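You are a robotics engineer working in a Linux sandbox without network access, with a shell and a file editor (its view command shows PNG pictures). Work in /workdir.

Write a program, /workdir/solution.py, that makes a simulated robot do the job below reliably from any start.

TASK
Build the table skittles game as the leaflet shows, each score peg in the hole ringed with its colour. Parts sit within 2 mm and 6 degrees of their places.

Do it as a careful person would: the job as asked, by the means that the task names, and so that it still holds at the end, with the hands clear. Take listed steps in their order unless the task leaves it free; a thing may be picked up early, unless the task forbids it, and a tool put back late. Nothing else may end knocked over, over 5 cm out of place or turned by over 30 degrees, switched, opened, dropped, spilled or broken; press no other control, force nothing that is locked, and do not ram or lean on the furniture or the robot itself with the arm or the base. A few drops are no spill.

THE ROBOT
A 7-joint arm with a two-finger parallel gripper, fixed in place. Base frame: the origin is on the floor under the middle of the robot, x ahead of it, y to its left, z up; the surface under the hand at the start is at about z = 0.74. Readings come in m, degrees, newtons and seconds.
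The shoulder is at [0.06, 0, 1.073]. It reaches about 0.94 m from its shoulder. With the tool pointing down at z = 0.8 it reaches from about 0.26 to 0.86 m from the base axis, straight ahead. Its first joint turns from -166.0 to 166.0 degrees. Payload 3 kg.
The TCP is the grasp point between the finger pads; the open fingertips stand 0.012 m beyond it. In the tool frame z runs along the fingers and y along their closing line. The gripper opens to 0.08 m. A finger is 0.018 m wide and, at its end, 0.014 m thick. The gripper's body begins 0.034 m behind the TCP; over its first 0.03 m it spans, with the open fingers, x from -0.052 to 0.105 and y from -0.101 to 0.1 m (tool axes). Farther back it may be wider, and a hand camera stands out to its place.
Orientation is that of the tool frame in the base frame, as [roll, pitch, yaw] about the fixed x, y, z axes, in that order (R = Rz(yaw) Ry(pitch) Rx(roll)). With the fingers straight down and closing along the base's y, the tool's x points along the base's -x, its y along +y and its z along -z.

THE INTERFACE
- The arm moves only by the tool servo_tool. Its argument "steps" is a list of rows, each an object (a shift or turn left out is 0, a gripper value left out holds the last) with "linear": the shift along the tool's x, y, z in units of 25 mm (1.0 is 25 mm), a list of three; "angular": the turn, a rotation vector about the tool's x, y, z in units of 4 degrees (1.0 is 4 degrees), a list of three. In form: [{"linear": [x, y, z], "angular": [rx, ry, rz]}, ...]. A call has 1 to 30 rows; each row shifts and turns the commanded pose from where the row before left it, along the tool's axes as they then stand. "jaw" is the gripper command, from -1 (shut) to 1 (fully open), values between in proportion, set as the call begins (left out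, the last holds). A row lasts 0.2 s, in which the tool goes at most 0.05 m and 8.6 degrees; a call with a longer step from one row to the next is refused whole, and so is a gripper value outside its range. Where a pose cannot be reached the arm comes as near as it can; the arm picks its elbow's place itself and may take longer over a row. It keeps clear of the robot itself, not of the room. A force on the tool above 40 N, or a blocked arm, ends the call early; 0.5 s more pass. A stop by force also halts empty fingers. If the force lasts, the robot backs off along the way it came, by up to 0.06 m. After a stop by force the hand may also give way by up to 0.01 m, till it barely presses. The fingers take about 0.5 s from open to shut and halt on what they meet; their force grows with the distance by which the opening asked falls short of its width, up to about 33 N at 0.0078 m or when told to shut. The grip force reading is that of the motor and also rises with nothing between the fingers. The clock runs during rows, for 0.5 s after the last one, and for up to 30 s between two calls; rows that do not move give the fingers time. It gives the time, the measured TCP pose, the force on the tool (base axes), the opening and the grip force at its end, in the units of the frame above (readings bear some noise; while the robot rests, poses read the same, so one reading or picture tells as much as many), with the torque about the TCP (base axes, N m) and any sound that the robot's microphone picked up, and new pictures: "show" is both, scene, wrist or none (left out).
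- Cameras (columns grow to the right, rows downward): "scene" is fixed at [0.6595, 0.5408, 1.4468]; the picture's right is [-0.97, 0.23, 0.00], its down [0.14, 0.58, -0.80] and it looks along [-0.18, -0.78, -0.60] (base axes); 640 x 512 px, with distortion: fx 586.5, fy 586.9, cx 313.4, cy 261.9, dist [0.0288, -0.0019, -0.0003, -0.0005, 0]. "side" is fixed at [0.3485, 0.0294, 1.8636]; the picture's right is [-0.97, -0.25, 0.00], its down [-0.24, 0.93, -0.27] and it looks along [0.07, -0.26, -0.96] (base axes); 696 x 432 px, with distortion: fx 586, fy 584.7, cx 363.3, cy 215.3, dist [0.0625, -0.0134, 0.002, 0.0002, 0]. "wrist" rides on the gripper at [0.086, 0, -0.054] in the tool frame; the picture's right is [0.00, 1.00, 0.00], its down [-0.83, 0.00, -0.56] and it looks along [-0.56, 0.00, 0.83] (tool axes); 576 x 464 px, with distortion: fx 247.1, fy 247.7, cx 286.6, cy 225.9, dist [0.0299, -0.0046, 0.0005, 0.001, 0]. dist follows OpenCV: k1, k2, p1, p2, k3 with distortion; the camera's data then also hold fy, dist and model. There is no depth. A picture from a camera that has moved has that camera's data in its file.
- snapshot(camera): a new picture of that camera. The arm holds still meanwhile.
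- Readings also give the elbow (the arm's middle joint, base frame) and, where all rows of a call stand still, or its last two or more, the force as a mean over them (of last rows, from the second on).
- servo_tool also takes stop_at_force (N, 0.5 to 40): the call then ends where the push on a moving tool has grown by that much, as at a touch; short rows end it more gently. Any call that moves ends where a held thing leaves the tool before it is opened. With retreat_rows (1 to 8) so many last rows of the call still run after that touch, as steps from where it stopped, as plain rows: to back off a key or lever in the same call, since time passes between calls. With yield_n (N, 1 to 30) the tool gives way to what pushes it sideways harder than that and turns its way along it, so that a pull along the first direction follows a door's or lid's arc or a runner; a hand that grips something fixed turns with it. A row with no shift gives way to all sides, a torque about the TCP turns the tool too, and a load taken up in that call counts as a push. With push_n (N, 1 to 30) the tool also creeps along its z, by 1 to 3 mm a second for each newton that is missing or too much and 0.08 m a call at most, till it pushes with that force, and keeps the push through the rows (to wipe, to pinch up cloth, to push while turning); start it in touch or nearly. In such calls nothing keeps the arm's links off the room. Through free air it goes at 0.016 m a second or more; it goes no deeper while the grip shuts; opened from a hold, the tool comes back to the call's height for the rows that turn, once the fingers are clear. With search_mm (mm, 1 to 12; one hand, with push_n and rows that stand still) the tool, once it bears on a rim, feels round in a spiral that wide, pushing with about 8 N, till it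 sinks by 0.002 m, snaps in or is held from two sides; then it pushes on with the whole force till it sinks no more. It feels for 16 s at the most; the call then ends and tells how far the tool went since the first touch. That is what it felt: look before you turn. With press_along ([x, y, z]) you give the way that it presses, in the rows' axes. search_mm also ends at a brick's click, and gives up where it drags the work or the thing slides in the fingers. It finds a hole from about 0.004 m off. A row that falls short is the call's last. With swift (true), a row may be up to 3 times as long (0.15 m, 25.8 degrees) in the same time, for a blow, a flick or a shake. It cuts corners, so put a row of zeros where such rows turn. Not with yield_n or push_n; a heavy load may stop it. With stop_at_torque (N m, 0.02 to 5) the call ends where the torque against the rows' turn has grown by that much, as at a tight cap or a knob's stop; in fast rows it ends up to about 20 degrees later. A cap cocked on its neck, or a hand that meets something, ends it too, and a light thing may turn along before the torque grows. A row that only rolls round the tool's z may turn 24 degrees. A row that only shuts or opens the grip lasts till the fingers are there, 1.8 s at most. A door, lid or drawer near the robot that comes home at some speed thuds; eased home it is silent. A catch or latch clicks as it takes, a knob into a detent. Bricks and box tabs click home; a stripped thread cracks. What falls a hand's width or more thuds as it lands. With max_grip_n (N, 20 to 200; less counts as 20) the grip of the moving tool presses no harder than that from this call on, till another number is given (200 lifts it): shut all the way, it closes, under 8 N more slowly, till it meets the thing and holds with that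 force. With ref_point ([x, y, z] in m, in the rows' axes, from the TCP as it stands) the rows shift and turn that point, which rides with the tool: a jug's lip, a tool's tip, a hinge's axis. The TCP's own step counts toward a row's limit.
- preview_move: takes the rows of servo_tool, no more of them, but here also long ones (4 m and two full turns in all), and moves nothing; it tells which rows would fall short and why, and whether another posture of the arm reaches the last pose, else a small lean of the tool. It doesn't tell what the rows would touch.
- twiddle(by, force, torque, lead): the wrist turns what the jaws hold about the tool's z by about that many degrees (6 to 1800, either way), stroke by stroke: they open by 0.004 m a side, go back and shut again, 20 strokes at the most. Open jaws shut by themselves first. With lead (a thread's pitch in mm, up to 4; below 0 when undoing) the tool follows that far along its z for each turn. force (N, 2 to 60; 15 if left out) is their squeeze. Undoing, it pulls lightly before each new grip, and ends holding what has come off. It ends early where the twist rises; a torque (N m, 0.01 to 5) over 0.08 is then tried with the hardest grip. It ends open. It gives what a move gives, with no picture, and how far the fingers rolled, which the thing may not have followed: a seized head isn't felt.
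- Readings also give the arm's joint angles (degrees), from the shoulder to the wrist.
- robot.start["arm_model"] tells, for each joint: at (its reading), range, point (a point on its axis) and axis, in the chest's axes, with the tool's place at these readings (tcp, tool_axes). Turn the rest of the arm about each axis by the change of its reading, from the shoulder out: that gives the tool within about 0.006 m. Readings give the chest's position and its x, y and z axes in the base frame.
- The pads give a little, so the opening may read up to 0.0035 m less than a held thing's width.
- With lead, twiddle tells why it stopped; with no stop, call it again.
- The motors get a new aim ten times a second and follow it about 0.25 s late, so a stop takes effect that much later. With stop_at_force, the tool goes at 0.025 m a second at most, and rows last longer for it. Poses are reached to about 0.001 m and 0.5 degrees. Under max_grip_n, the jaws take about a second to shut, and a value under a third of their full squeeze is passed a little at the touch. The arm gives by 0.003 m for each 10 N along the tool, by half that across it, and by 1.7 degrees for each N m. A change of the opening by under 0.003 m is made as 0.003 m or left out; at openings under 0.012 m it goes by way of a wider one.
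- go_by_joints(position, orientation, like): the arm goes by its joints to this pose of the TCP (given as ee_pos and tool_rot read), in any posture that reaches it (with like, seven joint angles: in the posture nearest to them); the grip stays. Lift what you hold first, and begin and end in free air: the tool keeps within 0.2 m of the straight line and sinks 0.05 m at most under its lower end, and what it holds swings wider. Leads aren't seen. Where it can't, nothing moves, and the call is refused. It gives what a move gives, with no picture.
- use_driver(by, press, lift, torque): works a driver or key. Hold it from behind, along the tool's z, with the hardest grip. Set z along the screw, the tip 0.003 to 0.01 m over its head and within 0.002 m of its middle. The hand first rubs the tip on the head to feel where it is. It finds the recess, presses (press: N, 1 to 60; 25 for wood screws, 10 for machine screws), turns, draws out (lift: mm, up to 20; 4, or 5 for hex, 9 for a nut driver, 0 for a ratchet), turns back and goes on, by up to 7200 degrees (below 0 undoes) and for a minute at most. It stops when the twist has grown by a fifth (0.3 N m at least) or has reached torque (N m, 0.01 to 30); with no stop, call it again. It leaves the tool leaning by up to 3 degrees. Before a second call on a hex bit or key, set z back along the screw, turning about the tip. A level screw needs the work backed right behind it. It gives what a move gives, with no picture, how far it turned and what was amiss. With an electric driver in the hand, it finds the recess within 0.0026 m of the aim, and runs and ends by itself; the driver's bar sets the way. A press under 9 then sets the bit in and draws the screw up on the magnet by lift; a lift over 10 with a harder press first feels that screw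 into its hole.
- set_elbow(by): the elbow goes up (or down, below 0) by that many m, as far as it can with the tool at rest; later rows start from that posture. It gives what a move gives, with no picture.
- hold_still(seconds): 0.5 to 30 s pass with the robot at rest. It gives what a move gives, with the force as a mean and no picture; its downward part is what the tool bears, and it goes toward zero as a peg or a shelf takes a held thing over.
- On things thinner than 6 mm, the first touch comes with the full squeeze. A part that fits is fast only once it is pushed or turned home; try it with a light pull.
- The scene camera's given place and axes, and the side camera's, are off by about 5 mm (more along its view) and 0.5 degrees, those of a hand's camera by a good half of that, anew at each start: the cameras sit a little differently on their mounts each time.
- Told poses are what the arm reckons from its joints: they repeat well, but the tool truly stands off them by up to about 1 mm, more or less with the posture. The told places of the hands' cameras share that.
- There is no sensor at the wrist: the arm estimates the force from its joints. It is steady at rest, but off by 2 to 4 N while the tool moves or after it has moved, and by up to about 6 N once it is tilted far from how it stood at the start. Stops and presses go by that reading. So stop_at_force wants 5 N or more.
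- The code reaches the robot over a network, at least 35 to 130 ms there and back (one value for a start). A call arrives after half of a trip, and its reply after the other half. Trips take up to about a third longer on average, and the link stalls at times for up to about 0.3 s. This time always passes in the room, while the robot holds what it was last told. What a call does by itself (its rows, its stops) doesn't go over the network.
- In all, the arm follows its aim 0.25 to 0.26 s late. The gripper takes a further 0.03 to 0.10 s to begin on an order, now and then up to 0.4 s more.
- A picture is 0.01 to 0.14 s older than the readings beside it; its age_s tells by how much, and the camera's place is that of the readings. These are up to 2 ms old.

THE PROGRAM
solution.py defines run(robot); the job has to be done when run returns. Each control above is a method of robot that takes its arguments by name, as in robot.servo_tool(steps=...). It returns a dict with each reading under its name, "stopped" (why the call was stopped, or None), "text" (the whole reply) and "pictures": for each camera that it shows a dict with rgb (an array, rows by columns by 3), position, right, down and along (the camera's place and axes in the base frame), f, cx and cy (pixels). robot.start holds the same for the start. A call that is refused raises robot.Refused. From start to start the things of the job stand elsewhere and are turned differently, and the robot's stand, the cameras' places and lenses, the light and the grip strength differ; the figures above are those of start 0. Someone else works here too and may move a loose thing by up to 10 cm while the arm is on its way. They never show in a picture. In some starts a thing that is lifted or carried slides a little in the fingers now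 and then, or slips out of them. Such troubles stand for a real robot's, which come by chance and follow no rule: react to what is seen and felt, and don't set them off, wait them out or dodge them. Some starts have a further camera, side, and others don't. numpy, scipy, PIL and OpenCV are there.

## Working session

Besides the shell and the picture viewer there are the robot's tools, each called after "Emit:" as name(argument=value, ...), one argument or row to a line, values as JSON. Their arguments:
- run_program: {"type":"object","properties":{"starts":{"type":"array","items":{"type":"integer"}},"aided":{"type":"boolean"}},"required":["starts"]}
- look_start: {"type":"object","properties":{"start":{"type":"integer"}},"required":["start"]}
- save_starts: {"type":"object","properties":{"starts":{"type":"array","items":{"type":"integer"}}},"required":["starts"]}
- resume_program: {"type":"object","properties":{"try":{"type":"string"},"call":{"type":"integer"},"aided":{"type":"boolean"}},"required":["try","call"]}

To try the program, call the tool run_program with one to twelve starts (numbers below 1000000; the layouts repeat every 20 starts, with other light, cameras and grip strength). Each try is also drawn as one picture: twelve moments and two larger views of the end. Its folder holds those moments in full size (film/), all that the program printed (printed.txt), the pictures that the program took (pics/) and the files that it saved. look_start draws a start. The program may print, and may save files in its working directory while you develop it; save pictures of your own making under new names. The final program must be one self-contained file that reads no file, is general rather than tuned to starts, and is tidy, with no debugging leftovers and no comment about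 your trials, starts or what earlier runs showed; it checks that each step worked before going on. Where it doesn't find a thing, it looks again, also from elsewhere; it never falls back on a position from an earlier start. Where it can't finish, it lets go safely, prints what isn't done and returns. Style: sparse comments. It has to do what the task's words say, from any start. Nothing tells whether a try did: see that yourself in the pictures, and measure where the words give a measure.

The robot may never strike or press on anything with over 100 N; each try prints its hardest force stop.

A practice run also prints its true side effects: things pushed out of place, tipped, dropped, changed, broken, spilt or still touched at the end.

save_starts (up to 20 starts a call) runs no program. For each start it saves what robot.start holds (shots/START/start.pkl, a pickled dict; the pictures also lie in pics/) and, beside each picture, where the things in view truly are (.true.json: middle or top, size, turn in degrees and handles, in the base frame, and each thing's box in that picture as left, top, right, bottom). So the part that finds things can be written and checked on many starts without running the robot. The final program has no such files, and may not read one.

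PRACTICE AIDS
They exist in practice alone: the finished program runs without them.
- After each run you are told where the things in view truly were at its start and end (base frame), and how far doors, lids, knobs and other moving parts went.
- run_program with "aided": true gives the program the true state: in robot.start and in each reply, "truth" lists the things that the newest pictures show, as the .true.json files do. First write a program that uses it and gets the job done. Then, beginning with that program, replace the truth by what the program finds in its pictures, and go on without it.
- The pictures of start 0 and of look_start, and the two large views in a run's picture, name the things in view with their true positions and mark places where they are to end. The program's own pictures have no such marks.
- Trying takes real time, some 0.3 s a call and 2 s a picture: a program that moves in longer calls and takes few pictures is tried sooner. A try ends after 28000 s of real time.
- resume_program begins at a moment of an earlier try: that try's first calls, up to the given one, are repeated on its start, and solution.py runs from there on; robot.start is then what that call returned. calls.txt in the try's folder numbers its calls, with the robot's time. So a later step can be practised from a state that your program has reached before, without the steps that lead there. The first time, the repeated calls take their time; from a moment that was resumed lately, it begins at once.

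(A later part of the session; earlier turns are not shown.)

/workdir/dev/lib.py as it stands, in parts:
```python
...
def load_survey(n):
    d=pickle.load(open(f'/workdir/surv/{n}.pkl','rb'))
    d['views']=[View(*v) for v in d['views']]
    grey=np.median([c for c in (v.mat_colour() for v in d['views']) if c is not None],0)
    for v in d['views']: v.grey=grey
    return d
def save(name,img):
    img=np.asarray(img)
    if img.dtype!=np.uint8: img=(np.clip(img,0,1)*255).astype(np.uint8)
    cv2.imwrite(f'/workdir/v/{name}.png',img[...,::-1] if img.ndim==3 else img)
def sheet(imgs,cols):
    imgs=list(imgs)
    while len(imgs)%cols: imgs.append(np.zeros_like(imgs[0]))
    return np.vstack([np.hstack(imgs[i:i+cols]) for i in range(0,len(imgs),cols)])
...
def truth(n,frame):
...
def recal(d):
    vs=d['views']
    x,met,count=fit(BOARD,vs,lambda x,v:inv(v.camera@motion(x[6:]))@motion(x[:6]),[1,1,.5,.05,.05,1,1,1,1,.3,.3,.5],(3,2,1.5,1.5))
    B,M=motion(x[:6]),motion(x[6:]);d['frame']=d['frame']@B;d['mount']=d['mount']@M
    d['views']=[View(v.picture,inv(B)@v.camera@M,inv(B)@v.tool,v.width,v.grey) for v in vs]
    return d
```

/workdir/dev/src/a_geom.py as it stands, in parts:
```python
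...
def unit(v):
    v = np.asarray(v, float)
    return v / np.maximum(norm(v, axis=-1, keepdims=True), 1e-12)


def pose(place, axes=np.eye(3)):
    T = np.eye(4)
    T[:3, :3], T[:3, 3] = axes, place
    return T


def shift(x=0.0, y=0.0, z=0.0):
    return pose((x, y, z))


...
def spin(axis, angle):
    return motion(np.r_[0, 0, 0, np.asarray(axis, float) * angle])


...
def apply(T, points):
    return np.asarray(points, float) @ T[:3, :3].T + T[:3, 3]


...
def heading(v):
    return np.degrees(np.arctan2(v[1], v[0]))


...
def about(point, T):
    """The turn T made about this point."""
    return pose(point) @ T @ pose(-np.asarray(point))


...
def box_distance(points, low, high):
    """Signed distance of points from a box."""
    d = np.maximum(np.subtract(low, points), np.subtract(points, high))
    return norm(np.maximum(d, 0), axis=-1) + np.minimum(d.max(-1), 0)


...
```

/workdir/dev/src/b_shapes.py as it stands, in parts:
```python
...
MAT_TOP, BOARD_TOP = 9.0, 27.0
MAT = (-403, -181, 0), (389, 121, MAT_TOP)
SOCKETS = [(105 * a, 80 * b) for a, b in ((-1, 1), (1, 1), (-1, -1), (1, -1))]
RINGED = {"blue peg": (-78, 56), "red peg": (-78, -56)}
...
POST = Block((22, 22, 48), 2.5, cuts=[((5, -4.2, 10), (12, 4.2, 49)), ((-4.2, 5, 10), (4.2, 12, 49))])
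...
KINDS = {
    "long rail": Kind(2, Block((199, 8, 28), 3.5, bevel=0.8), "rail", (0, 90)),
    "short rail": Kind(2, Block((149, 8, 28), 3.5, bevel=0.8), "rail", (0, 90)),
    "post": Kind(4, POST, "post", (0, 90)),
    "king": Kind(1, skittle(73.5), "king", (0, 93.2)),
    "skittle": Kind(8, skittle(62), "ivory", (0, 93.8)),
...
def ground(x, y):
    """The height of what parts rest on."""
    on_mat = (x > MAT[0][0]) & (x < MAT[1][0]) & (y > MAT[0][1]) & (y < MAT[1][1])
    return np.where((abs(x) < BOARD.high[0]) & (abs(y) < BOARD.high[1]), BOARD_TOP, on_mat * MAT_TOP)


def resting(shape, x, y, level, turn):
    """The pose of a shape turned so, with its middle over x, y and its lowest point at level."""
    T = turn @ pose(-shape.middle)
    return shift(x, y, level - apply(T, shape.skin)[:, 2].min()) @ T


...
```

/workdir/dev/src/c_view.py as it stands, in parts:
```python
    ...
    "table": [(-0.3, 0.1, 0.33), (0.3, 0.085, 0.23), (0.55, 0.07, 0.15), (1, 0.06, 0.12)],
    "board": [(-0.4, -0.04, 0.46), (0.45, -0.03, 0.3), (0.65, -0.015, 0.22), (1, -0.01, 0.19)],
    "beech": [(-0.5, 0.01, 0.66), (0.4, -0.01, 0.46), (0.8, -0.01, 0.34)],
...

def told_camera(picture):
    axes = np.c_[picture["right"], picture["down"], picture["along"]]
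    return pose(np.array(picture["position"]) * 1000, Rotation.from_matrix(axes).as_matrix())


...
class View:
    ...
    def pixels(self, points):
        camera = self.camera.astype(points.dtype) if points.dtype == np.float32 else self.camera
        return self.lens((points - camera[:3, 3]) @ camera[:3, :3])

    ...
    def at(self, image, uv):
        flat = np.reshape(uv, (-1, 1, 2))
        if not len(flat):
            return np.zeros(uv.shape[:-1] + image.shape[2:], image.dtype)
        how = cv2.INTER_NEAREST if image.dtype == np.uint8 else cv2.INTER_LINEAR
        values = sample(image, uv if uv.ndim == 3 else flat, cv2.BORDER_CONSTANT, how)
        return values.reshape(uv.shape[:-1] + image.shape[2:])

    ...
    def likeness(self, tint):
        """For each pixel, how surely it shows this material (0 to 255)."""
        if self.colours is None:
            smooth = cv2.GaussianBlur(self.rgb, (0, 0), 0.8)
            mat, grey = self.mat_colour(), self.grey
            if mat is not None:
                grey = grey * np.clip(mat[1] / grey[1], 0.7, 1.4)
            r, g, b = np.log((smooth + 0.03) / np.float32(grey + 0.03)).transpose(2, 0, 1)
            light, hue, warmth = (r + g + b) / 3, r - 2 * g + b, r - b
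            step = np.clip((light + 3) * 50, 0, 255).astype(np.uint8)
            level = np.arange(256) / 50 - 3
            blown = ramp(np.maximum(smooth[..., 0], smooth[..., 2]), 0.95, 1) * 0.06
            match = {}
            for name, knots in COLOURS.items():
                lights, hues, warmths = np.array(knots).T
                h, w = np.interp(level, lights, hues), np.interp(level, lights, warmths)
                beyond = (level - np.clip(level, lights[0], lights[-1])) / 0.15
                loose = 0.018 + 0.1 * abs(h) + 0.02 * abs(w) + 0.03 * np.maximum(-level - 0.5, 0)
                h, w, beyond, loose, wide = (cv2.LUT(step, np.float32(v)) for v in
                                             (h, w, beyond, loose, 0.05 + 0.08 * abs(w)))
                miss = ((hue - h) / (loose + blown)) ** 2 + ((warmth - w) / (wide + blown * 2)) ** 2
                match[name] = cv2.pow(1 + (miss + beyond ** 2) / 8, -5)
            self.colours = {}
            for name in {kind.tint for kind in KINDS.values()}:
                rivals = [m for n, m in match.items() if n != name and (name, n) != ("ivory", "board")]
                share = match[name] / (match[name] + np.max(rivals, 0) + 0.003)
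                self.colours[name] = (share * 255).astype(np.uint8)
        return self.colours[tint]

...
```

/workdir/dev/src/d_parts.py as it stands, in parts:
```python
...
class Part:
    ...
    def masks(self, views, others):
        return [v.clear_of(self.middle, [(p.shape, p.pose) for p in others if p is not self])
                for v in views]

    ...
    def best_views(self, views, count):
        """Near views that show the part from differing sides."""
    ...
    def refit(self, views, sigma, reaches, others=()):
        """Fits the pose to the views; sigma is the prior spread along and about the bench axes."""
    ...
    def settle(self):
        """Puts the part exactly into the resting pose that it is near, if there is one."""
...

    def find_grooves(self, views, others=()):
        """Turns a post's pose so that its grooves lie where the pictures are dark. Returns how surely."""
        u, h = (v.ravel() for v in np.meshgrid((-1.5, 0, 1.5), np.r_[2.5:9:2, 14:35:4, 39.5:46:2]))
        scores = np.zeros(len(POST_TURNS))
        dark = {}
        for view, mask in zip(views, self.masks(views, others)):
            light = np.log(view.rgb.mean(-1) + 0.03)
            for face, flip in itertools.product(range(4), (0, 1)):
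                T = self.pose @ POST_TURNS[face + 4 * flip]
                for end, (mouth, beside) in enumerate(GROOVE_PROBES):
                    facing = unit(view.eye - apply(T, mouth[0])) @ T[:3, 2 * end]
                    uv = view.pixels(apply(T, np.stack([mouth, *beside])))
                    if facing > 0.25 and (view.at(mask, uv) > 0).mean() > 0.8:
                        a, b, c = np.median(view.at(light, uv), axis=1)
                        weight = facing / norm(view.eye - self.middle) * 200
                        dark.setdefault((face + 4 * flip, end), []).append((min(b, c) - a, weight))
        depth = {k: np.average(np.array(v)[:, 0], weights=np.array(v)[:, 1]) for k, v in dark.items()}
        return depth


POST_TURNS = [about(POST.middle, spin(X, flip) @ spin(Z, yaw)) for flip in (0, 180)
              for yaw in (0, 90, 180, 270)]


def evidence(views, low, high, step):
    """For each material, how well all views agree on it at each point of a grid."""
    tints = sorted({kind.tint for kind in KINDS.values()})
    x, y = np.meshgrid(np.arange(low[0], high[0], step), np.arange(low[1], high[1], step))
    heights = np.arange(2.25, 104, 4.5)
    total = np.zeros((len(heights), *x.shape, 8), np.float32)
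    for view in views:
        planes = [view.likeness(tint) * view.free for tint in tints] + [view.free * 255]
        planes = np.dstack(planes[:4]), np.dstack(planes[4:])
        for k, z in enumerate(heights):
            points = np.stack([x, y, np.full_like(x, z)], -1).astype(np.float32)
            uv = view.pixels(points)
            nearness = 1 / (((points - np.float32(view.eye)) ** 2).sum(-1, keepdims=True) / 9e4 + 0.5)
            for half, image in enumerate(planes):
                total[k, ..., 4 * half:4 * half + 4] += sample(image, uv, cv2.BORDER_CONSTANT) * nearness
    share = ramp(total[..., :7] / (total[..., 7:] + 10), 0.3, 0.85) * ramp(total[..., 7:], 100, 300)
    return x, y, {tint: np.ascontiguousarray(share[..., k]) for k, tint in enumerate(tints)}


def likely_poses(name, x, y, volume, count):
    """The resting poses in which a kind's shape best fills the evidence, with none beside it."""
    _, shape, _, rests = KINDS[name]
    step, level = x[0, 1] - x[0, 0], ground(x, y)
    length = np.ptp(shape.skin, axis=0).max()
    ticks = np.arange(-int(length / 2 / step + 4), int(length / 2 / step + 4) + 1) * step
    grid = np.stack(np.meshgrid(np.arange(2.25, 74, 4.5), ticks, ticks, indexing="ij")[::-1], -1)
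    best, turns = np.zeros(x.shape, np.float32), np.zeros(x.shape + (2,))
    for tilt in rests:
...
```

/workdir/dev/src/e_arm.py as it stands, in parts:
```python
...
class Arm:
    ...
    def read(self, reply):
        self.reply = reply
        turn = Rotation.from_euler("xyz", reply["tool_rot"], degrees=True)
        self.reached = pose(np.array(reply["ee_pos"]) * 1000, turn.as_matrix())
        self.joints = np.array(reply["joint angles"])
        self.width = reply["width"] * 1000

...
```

```bash
cd /workdir && python3 - <<'EOF'
p='dev/src/b_shapes.py';s=open(p).read()
s=s.replace("MAT = (-403, -181, 0), (389, 121, MAT_TOP)\n","""MAT = (-400, -185, 0), (400, 125, MAT_TOP)
SIDE_BOARDS = [((455, 135, 0), (650, 500, 18)), ((-650, 135, 0), (-455, 500, 18))]
HOLDER = (175, 45, 0), (345, 75, 23)
RACK = [((x - 7, -163, 0), (x + 7, -11, 20)) for x in (-320, -220)]
CLOTH = (525, -130, 0), (620, 135, 25)
LEAFLET = (-210, 0, 0), (210, 25, 305)
""")
open(p,'w').write(s)
p='dev/src/c_view.py';s=open(p).read()
s=s.replace('''    "board": [''','''    "paper": [(0.3, -0.005, 0.03), (1, 0, 0.03)],
    "board": [''')
s=s.replace('''for name in {kind.tint for kind in KINDS.values()}:''','''for name in [*TINTS, "paper"]:''')
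s=s.replace('''if n != name and (name, n) != ("ivory", "board")]''','''if n != name and (name, n) not in ALIKE]''')
s=s.replace('''

def told_camera''','''ALIKE = ("ivory", "board"), ("paper", "mat")
TINTS = sorted({kind.tint for kind in KINDS.values()})


def told_camera''',1).replace("}\nALIKE","}\nALIKE")
open(p,'w').write(s)
p='dev/src/d_parts.py';s=open(p).read()
a=s.index('    def find_grooves');b=s.index('def evidence')
s=s[:a]+'''    def find_grooves(self, views, others=()):
        """Turns a post's pose to put its grooves where they show. Returns how sure that is."""
        contrast, weight = np.zeros((2, len(GROOVE_PROBES)))
        for view, mask in zip(views, self.masks(views, others)):
            light = np.log(view.rgb[..., :2].mean(-1) + 0.03)
            for k, (points, normal) in enumerate(GROOVE_PROBES):
                points = apply(self.pose, points)
                facing = unit(view.eye - points[0, 0]) @ self.pose[:3, :3] @ normal
                uv = view.pixels(points)
                if facing > 0.25 and view.at(mask, uv).all():
                    mouth, *beside = np.median(view.at(light, uv), axis=1)
                    w = (facing * 250 / norm(view.eye - self.middle)) ** 2
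                    contrast[k] += w * min(abs(mouth - np.array(beside)).min(), 0.5)
                    weight[k] += w
        sign = (contrast - 0.2 * weight) / np.maximum(weight, 0.6)
        scores = [sign @ [POST.depth(apply(inv(T), points[0, 0] - normal)) < 0
                          for points, normal in GROOVE_PROBES] for T in POST_TURNS]
        self.pose = self.pose @ POST_TURNS[np.argmax(scores)]
        return np.diff(np.sort(scores))[-1]


POST_TURNS = [about(POST.middle, spin(X, flip) @ spin(Z, yaw))
              for flip in (0, 180) for yaw in (0, 90, 180, 270)]


def groove_probes():
    """Places on a post where a groove may open, each with two places beside it and its normal."""
    patches = [([(11, 0, z) for z in (3, 4.5, 6)], X), ([(11, 0, z) for z in (42, 43.5, 45)], X),
               ([(11, 0, z) for z in (18, 24, 30)], X),
               ([(x, 0, 48) for x in (7.5, 8, 8.5)], Z), ([(x, 0, 0) for x in (7.5, 8, 8.5)], -Z)]
    return [(apply(T, np.array(line) + Y * np.array([0, -7.6, 7.6])[:, None, None]), T[:3, :3] @ normal)
            for T in POST_TURNS[:4] for line, normal in patches]


GROOVE_PROBES = groove_probes()


def spot_leaflet(views):
    """The pose of the leaflet's sheet from its lower edge, or None if it is not near the mat."""
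    total, weight = 0, 0
    x, y = np.meshgrid(np.arange(-450, 450, 3.0), np.arange(128, 420, 3.0))
    for view in views:
        uv = view.pixels(np.stack([x, y, np.full_like(x, 3)], -1))
        total = total + view.at(view.likeness("paper") * view.free, uv) / 255
        weight = weight + view.at(view.free, uv)
    paper = np.float32(total / np.maximum(weight, 1))
    grid = np.stack([*np.meshgrid(*[np.arange(-240, 241, 3.0)] * 2), np.zeros((161, 161))], -1)
    best = 0.2, None
    for yaw in range(-30, 31):
        u, v, _ = np.moveaxis(apply(spin(Z, -yaw), grid), -1, 0)
        inside = (abs(u) < LEAFLET[1][0]) & (v > 0) & (v < 15)
        beside = (abs(u) < LEAFLET[1][0] + 25) & (abs(v) < 15) & ~inside
        score = cv2.filter2D(paper, -1, np.float32(inside / inside.sum() - beside / beside.sum()),
                             borderType=cv2.BORDER_CONSTANT)
        k = np.unravel_index(score.argmax(), score.shape)
        if score[k] > best[0]:
            best = score[k], shift(x[k], y[k]) @ spin(Z, yaw) @ spin(X, -29)
    spot_leaflet.score = best[0]
    return best[1]


'''+s[b:]
s=s.replace("    tints = sorted({kind.tint for kind in KINDS.values()})\n","").replace("in tints]","in TINTS]").replace("enumerate(tints)","enumerate(TINTS)")
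a=s.index('def likely_poses')
s=s[:a]+'''def likely_poses(shape, tilt, x, y, volume):
    """Where a shape resting at this tilt best fills the evidence, with none of it beside."""
    step, level = x[0, 1] - x[0, 0], ground(x, y)
    length = np.ptp(shape.skin, axis=0).max()
    half = int(length / 2 / step + 4)
    ticks = np.arange(-half, half + 1) * step
    grid = np.stack(np.meshgrid(np.arange(2.25, 74, 4.5), ticks, ticks, indexing="ij")[::-1], -1)
    areas = []
    for base in np.unique(level):
        layers = volume[int(base / 4.5):]
        filled = np.nonzero((level == base) & (layers.max(0) > 0.3))
        if len(filled[0]):
            areas.append((base, layers, tuple(slice(max(v.min() - half, 0), v.max() + half + 1) for v in filled)))
    best, yaws = np.zeros((2, *x.shape), np.float32)
    span = (360 if tilt else 1) if shape.round else 90 if shape is POST and not tilt else 180
    for yaw in np.arange(0, span, 4 if length > 100 else 15):
        depth = shape.depth(apply(inv(resting(shape, 0, 0, 0, spin(Z, yaw) @ spin(X, tilt))), grid))
        inside = depth > 0.5
        beside = (depth < -3.5) & (depth > -9) & inside.any((1, 2))[:, None, None]
        kernel = np.float32(inside / inside.sum() - beside / beside.sum())
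        for base, layers, box in areas:
            score = sum(cv2.filter2D(layer[box], -1, k, borderType=cv2.BORDER_CONSTANT)
                        for layer, k in zip(layers, kernel) if k.any()) * (level[box] == base)
            yaws[box][score > best[box]] = yaw
            best[box] = np.maximum(best[box], score)
    peaks = zip(*np.nonzero((best == ndimage.maximum_filter(best, 7)) & (best > 0.2)))
    return [(best[p], resting(shape, x[p], y[p], level[p], spin(Z, yaws[p]) @ spin(X, tilt))) for p in peaks]


def detect(views, wanted, low, high, known, leaflet):
    """Finds up to the wanted number of each kind between low and high, apart from those known."""
    x, y, volumes = evidence(views, low, high, 3.0)
    points = np.stack([x, y, np.zeros_like(x)], -1)
    room = np.all([box_distance(points, *box) > 3 for box in SIDE_BOARDS], axis=0)
    if leaflet is not None:
        room &= box_distance(apply(inv(leaflet), points), (-215, -5, -20), (215, 400, 400)) > 0
    found = list(known)
    for name, count in wanted.items():
        _, shape, tint, rests = KINDS[name]
        choice = []
        for tilt in rests if count else ():
            volume = volumes[tint] * room
            if name == "top":
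                for box in [HOLDER, *RACK]:
                    volume[:5, box_distance(points, *box) < 2] = 0
            likely = sorted(likely_poses(shape, tilt, x, y, volume), key=lambda c: -c[0])
            parts = [Part(name, T) for _, T in likely]
            for p, (sc, _) in zip(parts, likely): p.score = sc
            choice += [p for p in parts if not any(map(p.overlaps, found))][:count + 4]
        for part in choice:
            part.refit(part.best_views(views, 5), (5, 5, 2.5, 4, 4, 5), (5, 3, 2), found)
        for part in sorted(choice, key=lambda p: -p.quality):
            part.taken = count and part.quality > 0.25 and not any(map(part.overlaps, found))
            if part.taken:
                found.append(part)
                count -= 1
        detect.log += choice
    for part in found[len(known):]:
        near = part.best_views(views, 7)
        if part.name == "post":
            part.sure = part.find_grooves(near, found)
        part.refit(near, (3, 3, 2, 4, 4, 4), (3, 2, 1.5), found)
        part.settle()
    return found[len(known):]
'''
open(p,'w').write(s)
EOF
cat > dev/t_det.py <<'EOF'
exec(open('/workdir/dev/lib.py').read())
for n in map(int,sys.argv[1:]):
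    d=recal(load_survey(n));detect.log=[];t=time.time()
    L=spot_leaflet(d['views'])
    parts=detect(d['views'],{k:v.count for k,v in KINDS.items()},(-520,-225),(560,240),[],L)
    pickle.dump(dict(parts=[(p.name,p.pose) for p in parts],leaflet=L,frame=d['frame'],mount=d['mount'],start=d['start']),open(f'/workdir/surv/w{n}.pkl','wb'))
    tr=truth(n,d['frame']);es=[];s=''
    for name in KINDS:
        mine=[p for p in parts if p.name==name];rest=[p.quality for p in detect.log if p.name==name and not any(map(p.overlaps,parts))]
        s+=' %s %.2f/%.2f'%(name[:5],min([p.quality for p in mine]+[9]),max(rest+[0]))
        if name=='top' and mine: s+=' t%d'%mine[0].tilt
    for t_ in tr:
        p=min(parts,key=lambda p:norm(p.middle-t_['c']));es.append(norm((p.middle-t_['c'])[:2]))
        if es[-1]>1.5 or p.name!=t_['kind'] or abs(p.tilt-t_['tilt'])>2: s+='\n     BAD %s %s %s tilt %.1f/%d'%(t_['kind'],t_['c'],p.middle-t_['c'],p.tilt,t_['tilt'])
    print(n,len(parts),'%.0fs'%(time.time()-t),'leaf %.2f'%spot_leaflet.score,None if L is None else (int(L[0,3]),int(L[1,3]),int(heading(L[:3,0]))),'e %.1f'%max(es),'sure',np.array([p.sure for p in parts if p.name=='post']),s,flush=True)
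EOF
(python3 dev/t_det.py 0 1 2 3 4 5 6 7 8 9 > v/o1 2>&1 & python3 dev/t_det.py 10 11 12 13 14 15 16 17 18 19 > v/o2 2>&1; wait); cat v/o1 v/o2
```

```text
0 20 14s leaf 0.53 (21, 203, -8) e 0.7 sure [0.65 0.81 0.89 0.92]  long  0.78/0.00 short 0.81/0.24 post 0.76/0.00 king 0.92/0.00 skitt 0.68/0.11 blue  0.62/0.00 red p 0.70/0.00 top 0.59/0.25 t0
1 20 12s leaf 0.61 (-72, 206, -14) e 4.1 sure [0.82 0.4  0.59 0.12]  long  0.70/0.00 short 0.73/0.00 post 0.35/0.00 king 0.74/0.00 skitt 0.56/0.07 blue  0.41/0.00 red p 0.49/0.00 top 0.41/0.19 t0
     BAD post [-268.38  104.21   33.33] [-1.4   3.82 -3.6 ] tilt 3.3/0
     BAD short rail [-429.38   35.19   19.36] [ 0.45  0.07 -0.38] tilt 5.4/8
     BAD long rail [-270.36 -107.79   26.26] [ 0.37 -0.28  0.84] tilt 2.3/0
2 20 13s leaf 0.24 (-24, 242, 6) e 1.2 sure [0.49 0.59 0.39 0.74]  long  0.81/0.15 short 0.75/0.21 post 0.62/0.00 king 0.74/0.00 skitt 0.62/0.13 blue  0.38/0.00 red p 0.45/0.00 top 0.59/0.22 t0
     BAD long rail [-270.96 -108.35   26.33] [ 1.1   0.39 -0.63] tilt 2.3/0
3 20 15s leaf 0.46 (-6, 233, 14) e 5.0 sure [0.4  0.5  0.4  0.07]  long  0.75/0.16 short 0.74/0.21 post 0.25/0.00 king 0.85/0.00 skitt 0.65/0.15 blue  0.48/0.00 red p 0.62/0.00 top 0.63/0.28 t0
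     BAD post [-442.68   23.33   24.12] [ 1.52  0.9  -0.12] tilt 0.0/0
     BAD post [-197.48  116.38   33.21] [  1.17   4.82 -13.21] tilt 90.0/0
     BAD short rail [-271.41  -66.88   26.1 ] [ 1.45  0.75 -0.03] tilt 0.0/0
     BAD short rail [-238.28   -3.89   23.14] [ 1.37  1.06 -0.14] tilt 0.0/0
     BAD skittle [371.32 -46.69  40.22] [ 1.54 -0.33 -0.22] tilt 0.0/0
4 20 14s leaf 0.33 (-42, 224, -4) e 1.0 sure [0.13 0.44 0.62 0.45]  long  0.80/0.17 short 0.69/0.24 post 0.65/0.00 king 0.89/0.00 skitt 0.57/0.15 blue  0.52/0.00 red p 0.64/0.00 top 0.57/0.27 t0
5 20 11s leaf 0.45 (-18, 251, 7) e 1.4 sure [0.4  0.82 0.62 0.43]  long  0.76/0.15 short 0.67/0.18 post 0.66/0.00 king 0.84/0.00 skitt 0.66/0.16 blue  0.43/0.00 red p 0.53/0.00 top 0.42/0.19 t49
     BAD long rail [-269.18 -107.27   24.91] [-0.9  -0.49  0.77] tilt 2.3/0
6 20 12s leaf 0.20 None e 2.2 sure [0.78 0.53 0.77 0.77]  long  0.70/0.00 short 0.60/0.17 post 0.67/0.00 king 0.72/0.00 skitt 0.30/0.21 blue  0.44/0.00 red p 0.50/0.00 top 0.35/0.17 t49
     BAD long rail [-270.05 -107.64   26.68] [ 0.23  0.   -0.86] tilt 3.0/0
     BAD short rail [-433.36   51.5     4.76] [ 0.23 -0.61 -0.4 ] tilt 86.1/90
     BAD skittle [ 271.57 -194.05   31.43] [0.43 1.95 1.5 ] tilt 0.0/0
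     BAD skittle [  31.16 -193.99   31.55] [-0.37  2.14  0.53] tilt 2.5/0
7 20 12s leaf 0.41 (3, 218, 13) e 0.9 sure [0.46 0.73 0.59 0.74]  long  0.77/0.09 short 0.63/0.15 post 0.59/0.00 king 0.83/0.00 skitt 0.70/0.16 blue  0.48/0.00 red p 0.55/0.00 top 0.49/0.21 t0
     BAD short rail [-269.91  -66.21   26.54] [-0.09  0.66 -1.  ] tilt 2.2/0
     BAD long rail [-269.87 -108.63   26.49] [ 0.09  0.94 -0.57] tilt 2.7/0
8 20 14s leaf 0.42 (-72, 194, 11) e 1.0 sure [0.48 0.62 0.75 0.4 ]  long  0.77/0.16 short 0.79/0.00 post 0.72/0.00 king 0.83/0.00 skitt 0.62/0.08 blue  0.53/0.00 red p 0.62/0.00 top 0.53/0.19 t0
     BAD long rail [-269.85 -108.06   26.03] [-0.03  0.36 -0.06] tilt 2.8/0
9 20 13s leaf 0.47 (-102, 197, 7) e 1.3 sure [0.25 0.57 0.27 0.74]  long  0.72/0.17 short 0.72/0.17 post 0.68/0.00 king 0.81/0.00 skitt 0.57/0.19 blue  0.50/0.00 red p 0.61/0.00 top 0.58/0.27 t0
     BAD short rail [-416.11  -33.46    2.45] [1.25 0.08 3.79] tilt 79.6/90
10 19 10s leaf 0.59 (-63, 254, -3) e 1.7 sure [0.22 0.5  0.14 0.46]  long  0.60/0.00 short 0.50/0.16 post 0.55/0.00 king 0.76/0.00 skitt 0.52/0.21 blue  0.37/0.00 red p 0.42/0.00 top 9.00/0.12
     BAD short rail [-331.98   53.85   23.29] [-1.37 -1.06 -0.29] tilt 0.0/0
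     BAD king [181.18 -41.93  46.41] [-1.68 -0.22 -0.66] tilt 0.0/0
11 20 10s leaf 0.41 (-87, 209, -13) e 2.0 sure [0.62 0.37 0.61 0.63]  long  0.72/0.13 short 0.64/0.18 post 0.66/0.00 king 0.67/0.00 skitt 0.52/0.07 blue  0.41/0.00 red p 0.49/0.00 top 0.44/0.18 t0
     BAD long rail [-271.02 -108.87   24.73] [0.88 1.75 1.31] tilt 3.0/0
     BAD skittle [ 354.75 -148.07   38.66] [1.44 0.78 1.34] tilt 0.0/0
     BAD skittle [453.07 -82.36  29.61] [1.35 0.96 1.39] tilt 0.0/0
12 20 14s leaf 0.20 None e 1.9 sure [0.48 0.5  0.66 0.07]  long  0.76/0.18 short 0.81/0.24 post 0.68/0.00 king 0.84/0.00 skitt 0.46/0.24 blue  0.53/0.00 red p 0.58/0.00 top 0.55/0.29 t0
     BAD post [-232.54  159.39   11.2 ] [ 1.64 -0.92 -0.2 ] tilt 90.0/90
     BAD long rail [-270.42 -107.97   25.59] [0.19 0.18 0.12] tilt 3.0/0
     BAD skittle [452.71 102.88   8.9 ] [ 1.02 -1.35  0.38] tilt 93.8/94
13 20 12s leaf 0.25 (-66, 197, 2) e 1.3 sure [0.62 0.72 0.49 0.63]  long  0.81/0.16 short 0.74/0.22 post 0.47/0.00 king 0.76/0.00 skitt 0.51/0.27 blue  0.44/0.00 red p 0.46/0.00 top 0.58/0.24 t0
     BAD short rail [-427.95   93.51   13.85] [-0.77  1.03 -0.25] tilt 3.7/0
14 20 12s leaf 0.36 (21, 215, 14) e 1.2 sure [0.64 0.53 0.58 0.13]  long  0.78/0.14 short 0.75/0.19 post 0.71/0.00 king 0.77/0.00 skitt 0.65/0.17 blue  0.53/0.00 red p 0.57/0.00 top 0.53/0.20 t0
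     BAD long rail [-271.05 -108.02   25.33] [1.01 0.05 0.61] tilt 2.1/0
15 20 13s leaf 0.26 (12, 212, 4) e 0.9 sure [0.   0.66 0.75 0.12]  long  0.78/0.00 short 0.78/0.00 post 0.70/0.00 king 0.87/0.00 skitt 0.40/0.25 blue  0.52/0.00 red p 0.59/0.00 top 0.62/0.26 t0
     BAD long rail [-270.15 -107.91   25.61] [-0.21  0.18  0.36] tilt 2.7/0
16 20 15s leaf 0.23 (-102, 200, -6) e 12.0 sure [0.43 0.57 0.45 0.14]  long  0.79/0.16 short 0.77/0.21 post 0.37/0.00 king 0.91/0.00 skitt 0.41/0.25 blue  0.63/0.00 red p 0.73/0.00 top 0.48/0.24 t0
     BAD post [-352.6   123.33   33.29] [  3.64  11.46 -13.29] tilt 90.0/0
     BAD short rail [-419.21   -3.95   10.13] [-0.23 -0.77  0.22] tilt 81.7/97
17 20 11s leaf 0.39 (-6, 176, 5) e 1.0 sure [0.31 0.02 0.84 0.52]  long  0.70/0.14 short 0.68/0.18 post 0.72/0.00 king 0.89/0.00 skitt 0.61/0.22 blue  0.59/0.00 red p 0.67/0.00 top 0.42/0.23 t49
     BAD long rail [-270.19 -107.96   26.24] [-0.28  0.24 -0.24] tilt 2.7/0
18 20 12s leaf 0.44 (-96, 245, -20) e 1.0 sure [0.19 0.4  0.72 0.67]  long  0.80/0.16 short 0.75/0.23 post 0.79/0.00 king 0.88/0.00 skitt 0.64/0.18 blue  0.58/0.00 red p 0.63/0.00 top 0.53/0.20 t0
19 20 12s leaf 0.58 (-126, 254, -8) e 1.0 sure [1.04 0.52 0.21 0.03]  long  0.74/0.14 short 0.71/0.20 post 0.74/0.00 king 0.90/0.00 skitt 0.73/0.10 blue  0.55/0.00 red p 0.58/0.00 top 0.43/0.14 t0
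     BAD long rail [-270.35 -107.62   26.53] [ 0.31 -0.15 -0.51] tilt 2.4/0
```

```bash
cd /workdir && cat > dev/t_like2.py <<'EOF'
exec(open('/workdir/dev/lib.py').read())
ims=[]
for a in sys.argv[1:]:
    n,i,k=a.split(':');v=load_survey(int(n))['views'][int(i)]
    ims+=[v.rgb,np.dstack([v.likeness(k)/255*(v.free*.7+.3)]*3)]
save('s',sheet(ims,4))
for n in range(0,20,2):
    d=load_survey(n);v=d['views'][12];L=pickle.load(open(f'/workdir/surv/w{n}.pkl','rb'))['leaflet']
    if L is None: continue
    uv=v.pixels(apply(L,np.c_[np.linspace(-190,190,100),np.zeros(100),np.full(100,12)]));c=v.at(v.rgb,uv)[v.at(v.free,uv)>0]
    r,g,b=np.log((np.median(c,0)+.03)/(v.grey+.03));print(n,np.array([(r+g+b)/3,r-2*g+b,r-b]))
EOF
python3 dev/t_like2.py 10:5:beech 6:12:paper 12:12:paper 16:12:paper
```

```text
0 [0.65 0.01 0.08]
2 [0.64 0.01 0.13]
4 [0.67 0.03 0.1 ]
8 [0.59 0.02 0.11]
10 [0.54 0.03 0.04]
14 [0.51 0.03 0.09]
16 [0.53 0.02 0.12]
18 [0.59 0.03 0.07]
```

View /workdir/v/s.png

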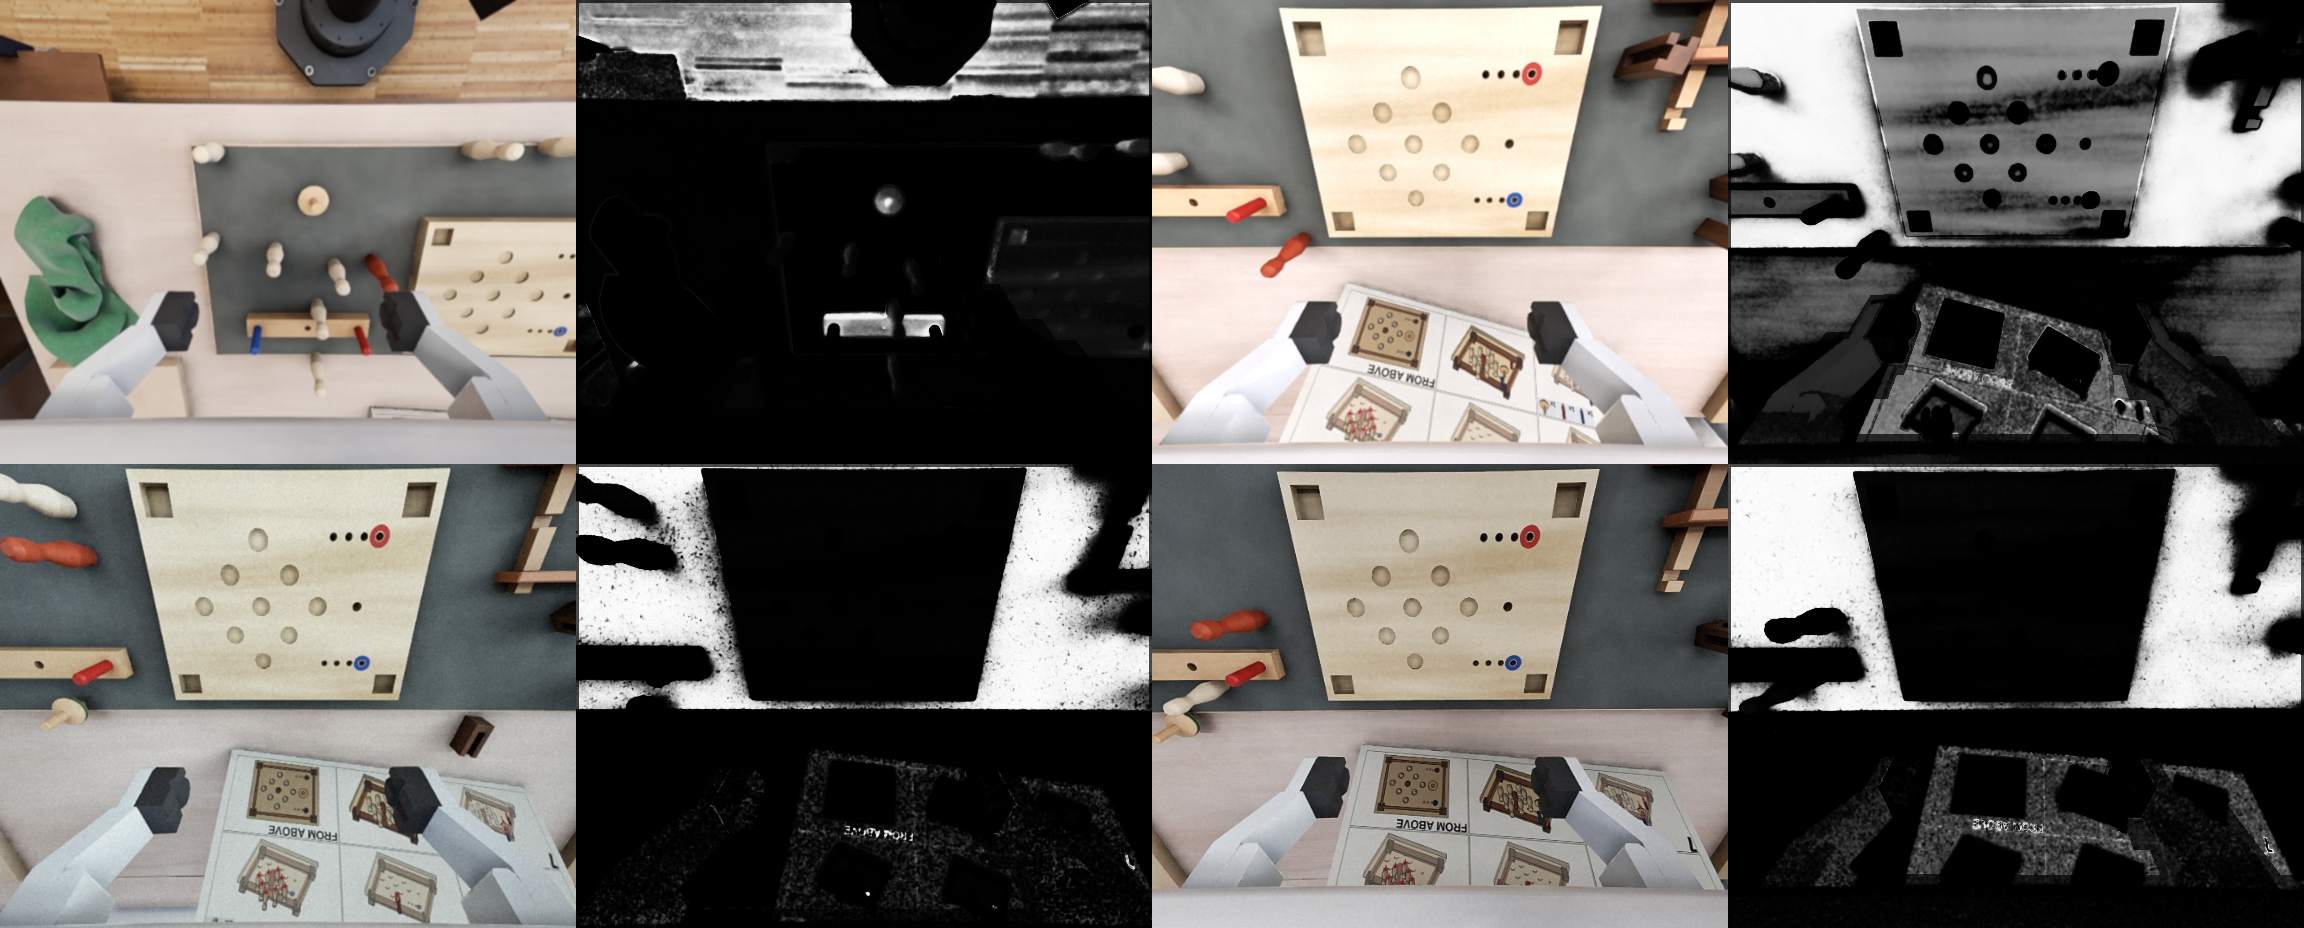

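```bash
cd /workdir && cat > dev/t_col4.py <<'EOF'
exec(open('/workdir/dev/lib.py').read())
data=pickle.load(open('/workdir/dev/col.pkl','rb'))
def feat(D):
    c=np.log(D[:,:3]+0.03)-np.log(D[:,3:6]+0.03)
    return np.c_[c.mean(1),c[:,0]-2*c[:,1]+c[:,2],c[:,0]-c[:,2]]
ks=['table','board','holder','skittle','rail','post','king'];print(ks)
for n in range(20):
    print(n,*[np.median(feat(data[k][data[k][:,-1]==n]),0) for k in ks])
EOF
python3 dev/t_col4.py
```

```text
['table', 'board', 'holder', 'skittle', 'rail', 'post', 'king']
0 [0.64 0.05 0.15] [ 0.7  -0.03  0.23] [ 0.58 -0.03  0.38] [ 0.65 -0.    0.2 ] [0.26 0.11 0.73] [-0.68  0.16  0.65] [-0.49  0.59  1.33]
1 [0.6  0.07 0.12] [ 0.67 -0.03  0.18] [ 0.5  -0.02  0.37] [0.6  0.   0.18] [0.17 0.09 0.7 ] [-0.75  0.15  0.66] [-0.62  0.61  1.36]
2 [0.62 0.05 0.18] [ 0.68 -0.03  0.26] [ 0.56 -0.01  0.39] [0.55 0.   0.25] [0.28 0.11 0.72] [-0.57  0.16  0.61] [-0.68  0.61  1.33]
3 [0.64 0.07 0.14] [ 0.75 -0.03  0.21] [ 0.55 -0.03  0.41] [ 0.59 -0.    0.22] [0.28 0.12 0.74] [-0.72  0.16  0.66] [-0.55  0.57  1.39]
4 [0.65 0.07 0.15] [ 0.73 -0.03  0.22] [ 0.54 -0.02  0.42] [0.67 0.01 0.21] [0.11 0.1  0.75] [-0.44  0.15  0.57] [-0.47  0.61  1.33]
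5 [0.61 0.07 0.13] [ 0.66 -0.01  0.21] [ 0.53 -0.01  0.35] [0.53 0.01 0.2 ] [0.27 0.09 0.67] [-0.73  0.16  0.61] [-0.68  0.6   1.27]
6 [0.58 0.09 0.1 ] [0.63 0.01 0.16] [0.52 0.   0.3 ] [0.56 0.03 0.15] [0.29 0.08 0.64] [-0.8   0.15  0.64] [-0.67  0.6   1.32]
7 [0.61 0.07 0.13] [ 0.65 -0.01  0.2 ] [ 0.52 -0.01  0.35] [0.55 0.02 0.19] [0.15 0.11 0.67] [-0.68  0.16  0.63] [-0.58  0.59  1.28]
8 [0.64 0.05 0.15] [ 0.68 -0.04  0.21] [ 0.52 -0.02  0.38] [0.58 0.   0.22] [0.19 0.09 0.7 ] [-0.66  0.15  0.62] [-0.65  0.61  1.37]
9 [0.62 0.07 0.18] [ 0.72 -0.02  0.25] [ 0.56 -0.02  0.41] [0.65 0.01 0.18] [0.15 0.14 0.71] [-0.48  0.17  0.59] [-0.42  0.6   1.22]
10 [0.61 0.06 0.09] [ 0.65 -0.01  0.16] [ 0.5  -0.02  0.3 ] [0.53 0.01 0.14] [0.11 0.09 0.64] [-0.64  0.15  0.57] [-0.65  0.59  1.23]
11 [0.56 0.07 0.14] [ 0.61 -0.    0.2 ] [ 0.49 -0.01  0.34] [0.52 0.02 0.21] [0.06 0.1  0.67] [-0.65  0.16  0.58] [-0.59  0.59  1.27]
12 [0.65 0.08 0.18] [0.7  0.01 0.24] [0.58 0.   0.41] [0.69 0.03 0.22] [0.34 0.1  0.69] [-0.58  0.15  0.61] [-0.49  0.56  1.26]
13 [0.6  0.08 0.16] [ 0.7  -0.    0.23] [ 0.56 -0.01  0.38] [0.63 0.02 0.2 ] [0.1  0.12 0.76] [-0.58  0.15  0.69] [-0.58  0.59  1.33]
14 [0.56 0.07 0.15] [ 0.63 -0.    0.21] [ 0.48 -0.01  0.36] [0.47 0.02 0.22] [0.12 0.09 0.69] [-0.68  0.16  0.6 ] [-0.62  0.61  1.33]
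15 [0.66 0.08 0.14] [ 0.72 -0.    0.22] [ 0.55 -0.01  0.4 ] [0.65 0.02 0.18] [0.28 0.11 0.71] [-0.58  0.15  0.63] [-0.66  0.6   1.41]
16 [0.7  0.08 0.18] [ 0.76 -0.02  0.26] [ 0.57 -0.01  0.49] [0.71 0.02 0.25] [0.27 0.13 0.74] [-0.76  0.16  0.67] [-0.44  0.61  1.39]
17 [0.6  0.08 0.12] [0.65 0.   0.2 ] [ 0.49 -0.02  0.38] [0.65 0.02 0.16] [0.27 0.08 0.69] [-0.8   0.16  0.68] [-0.41  0.57  1.28]
18 [0.61 0.06 0.14] [ 0.63 -0.01  0.2 ] [ 0.51 -0.01  0.36] [0.56 0.02 0.2 ] [0.04 0.09 0.71] [-0.71  0.16  0.6 ] [-0.28  0.57  1.21]
19 [0.56 0.05 0.12] [ 0.62 -0.02  0.18] [ 0.49 -0.02  0.32] [ 0.48 -0.    0.2 ] [0.15 0.09 0.71] [-0.91  0.16  0.66] [-0.64  0.62  1.38]
```

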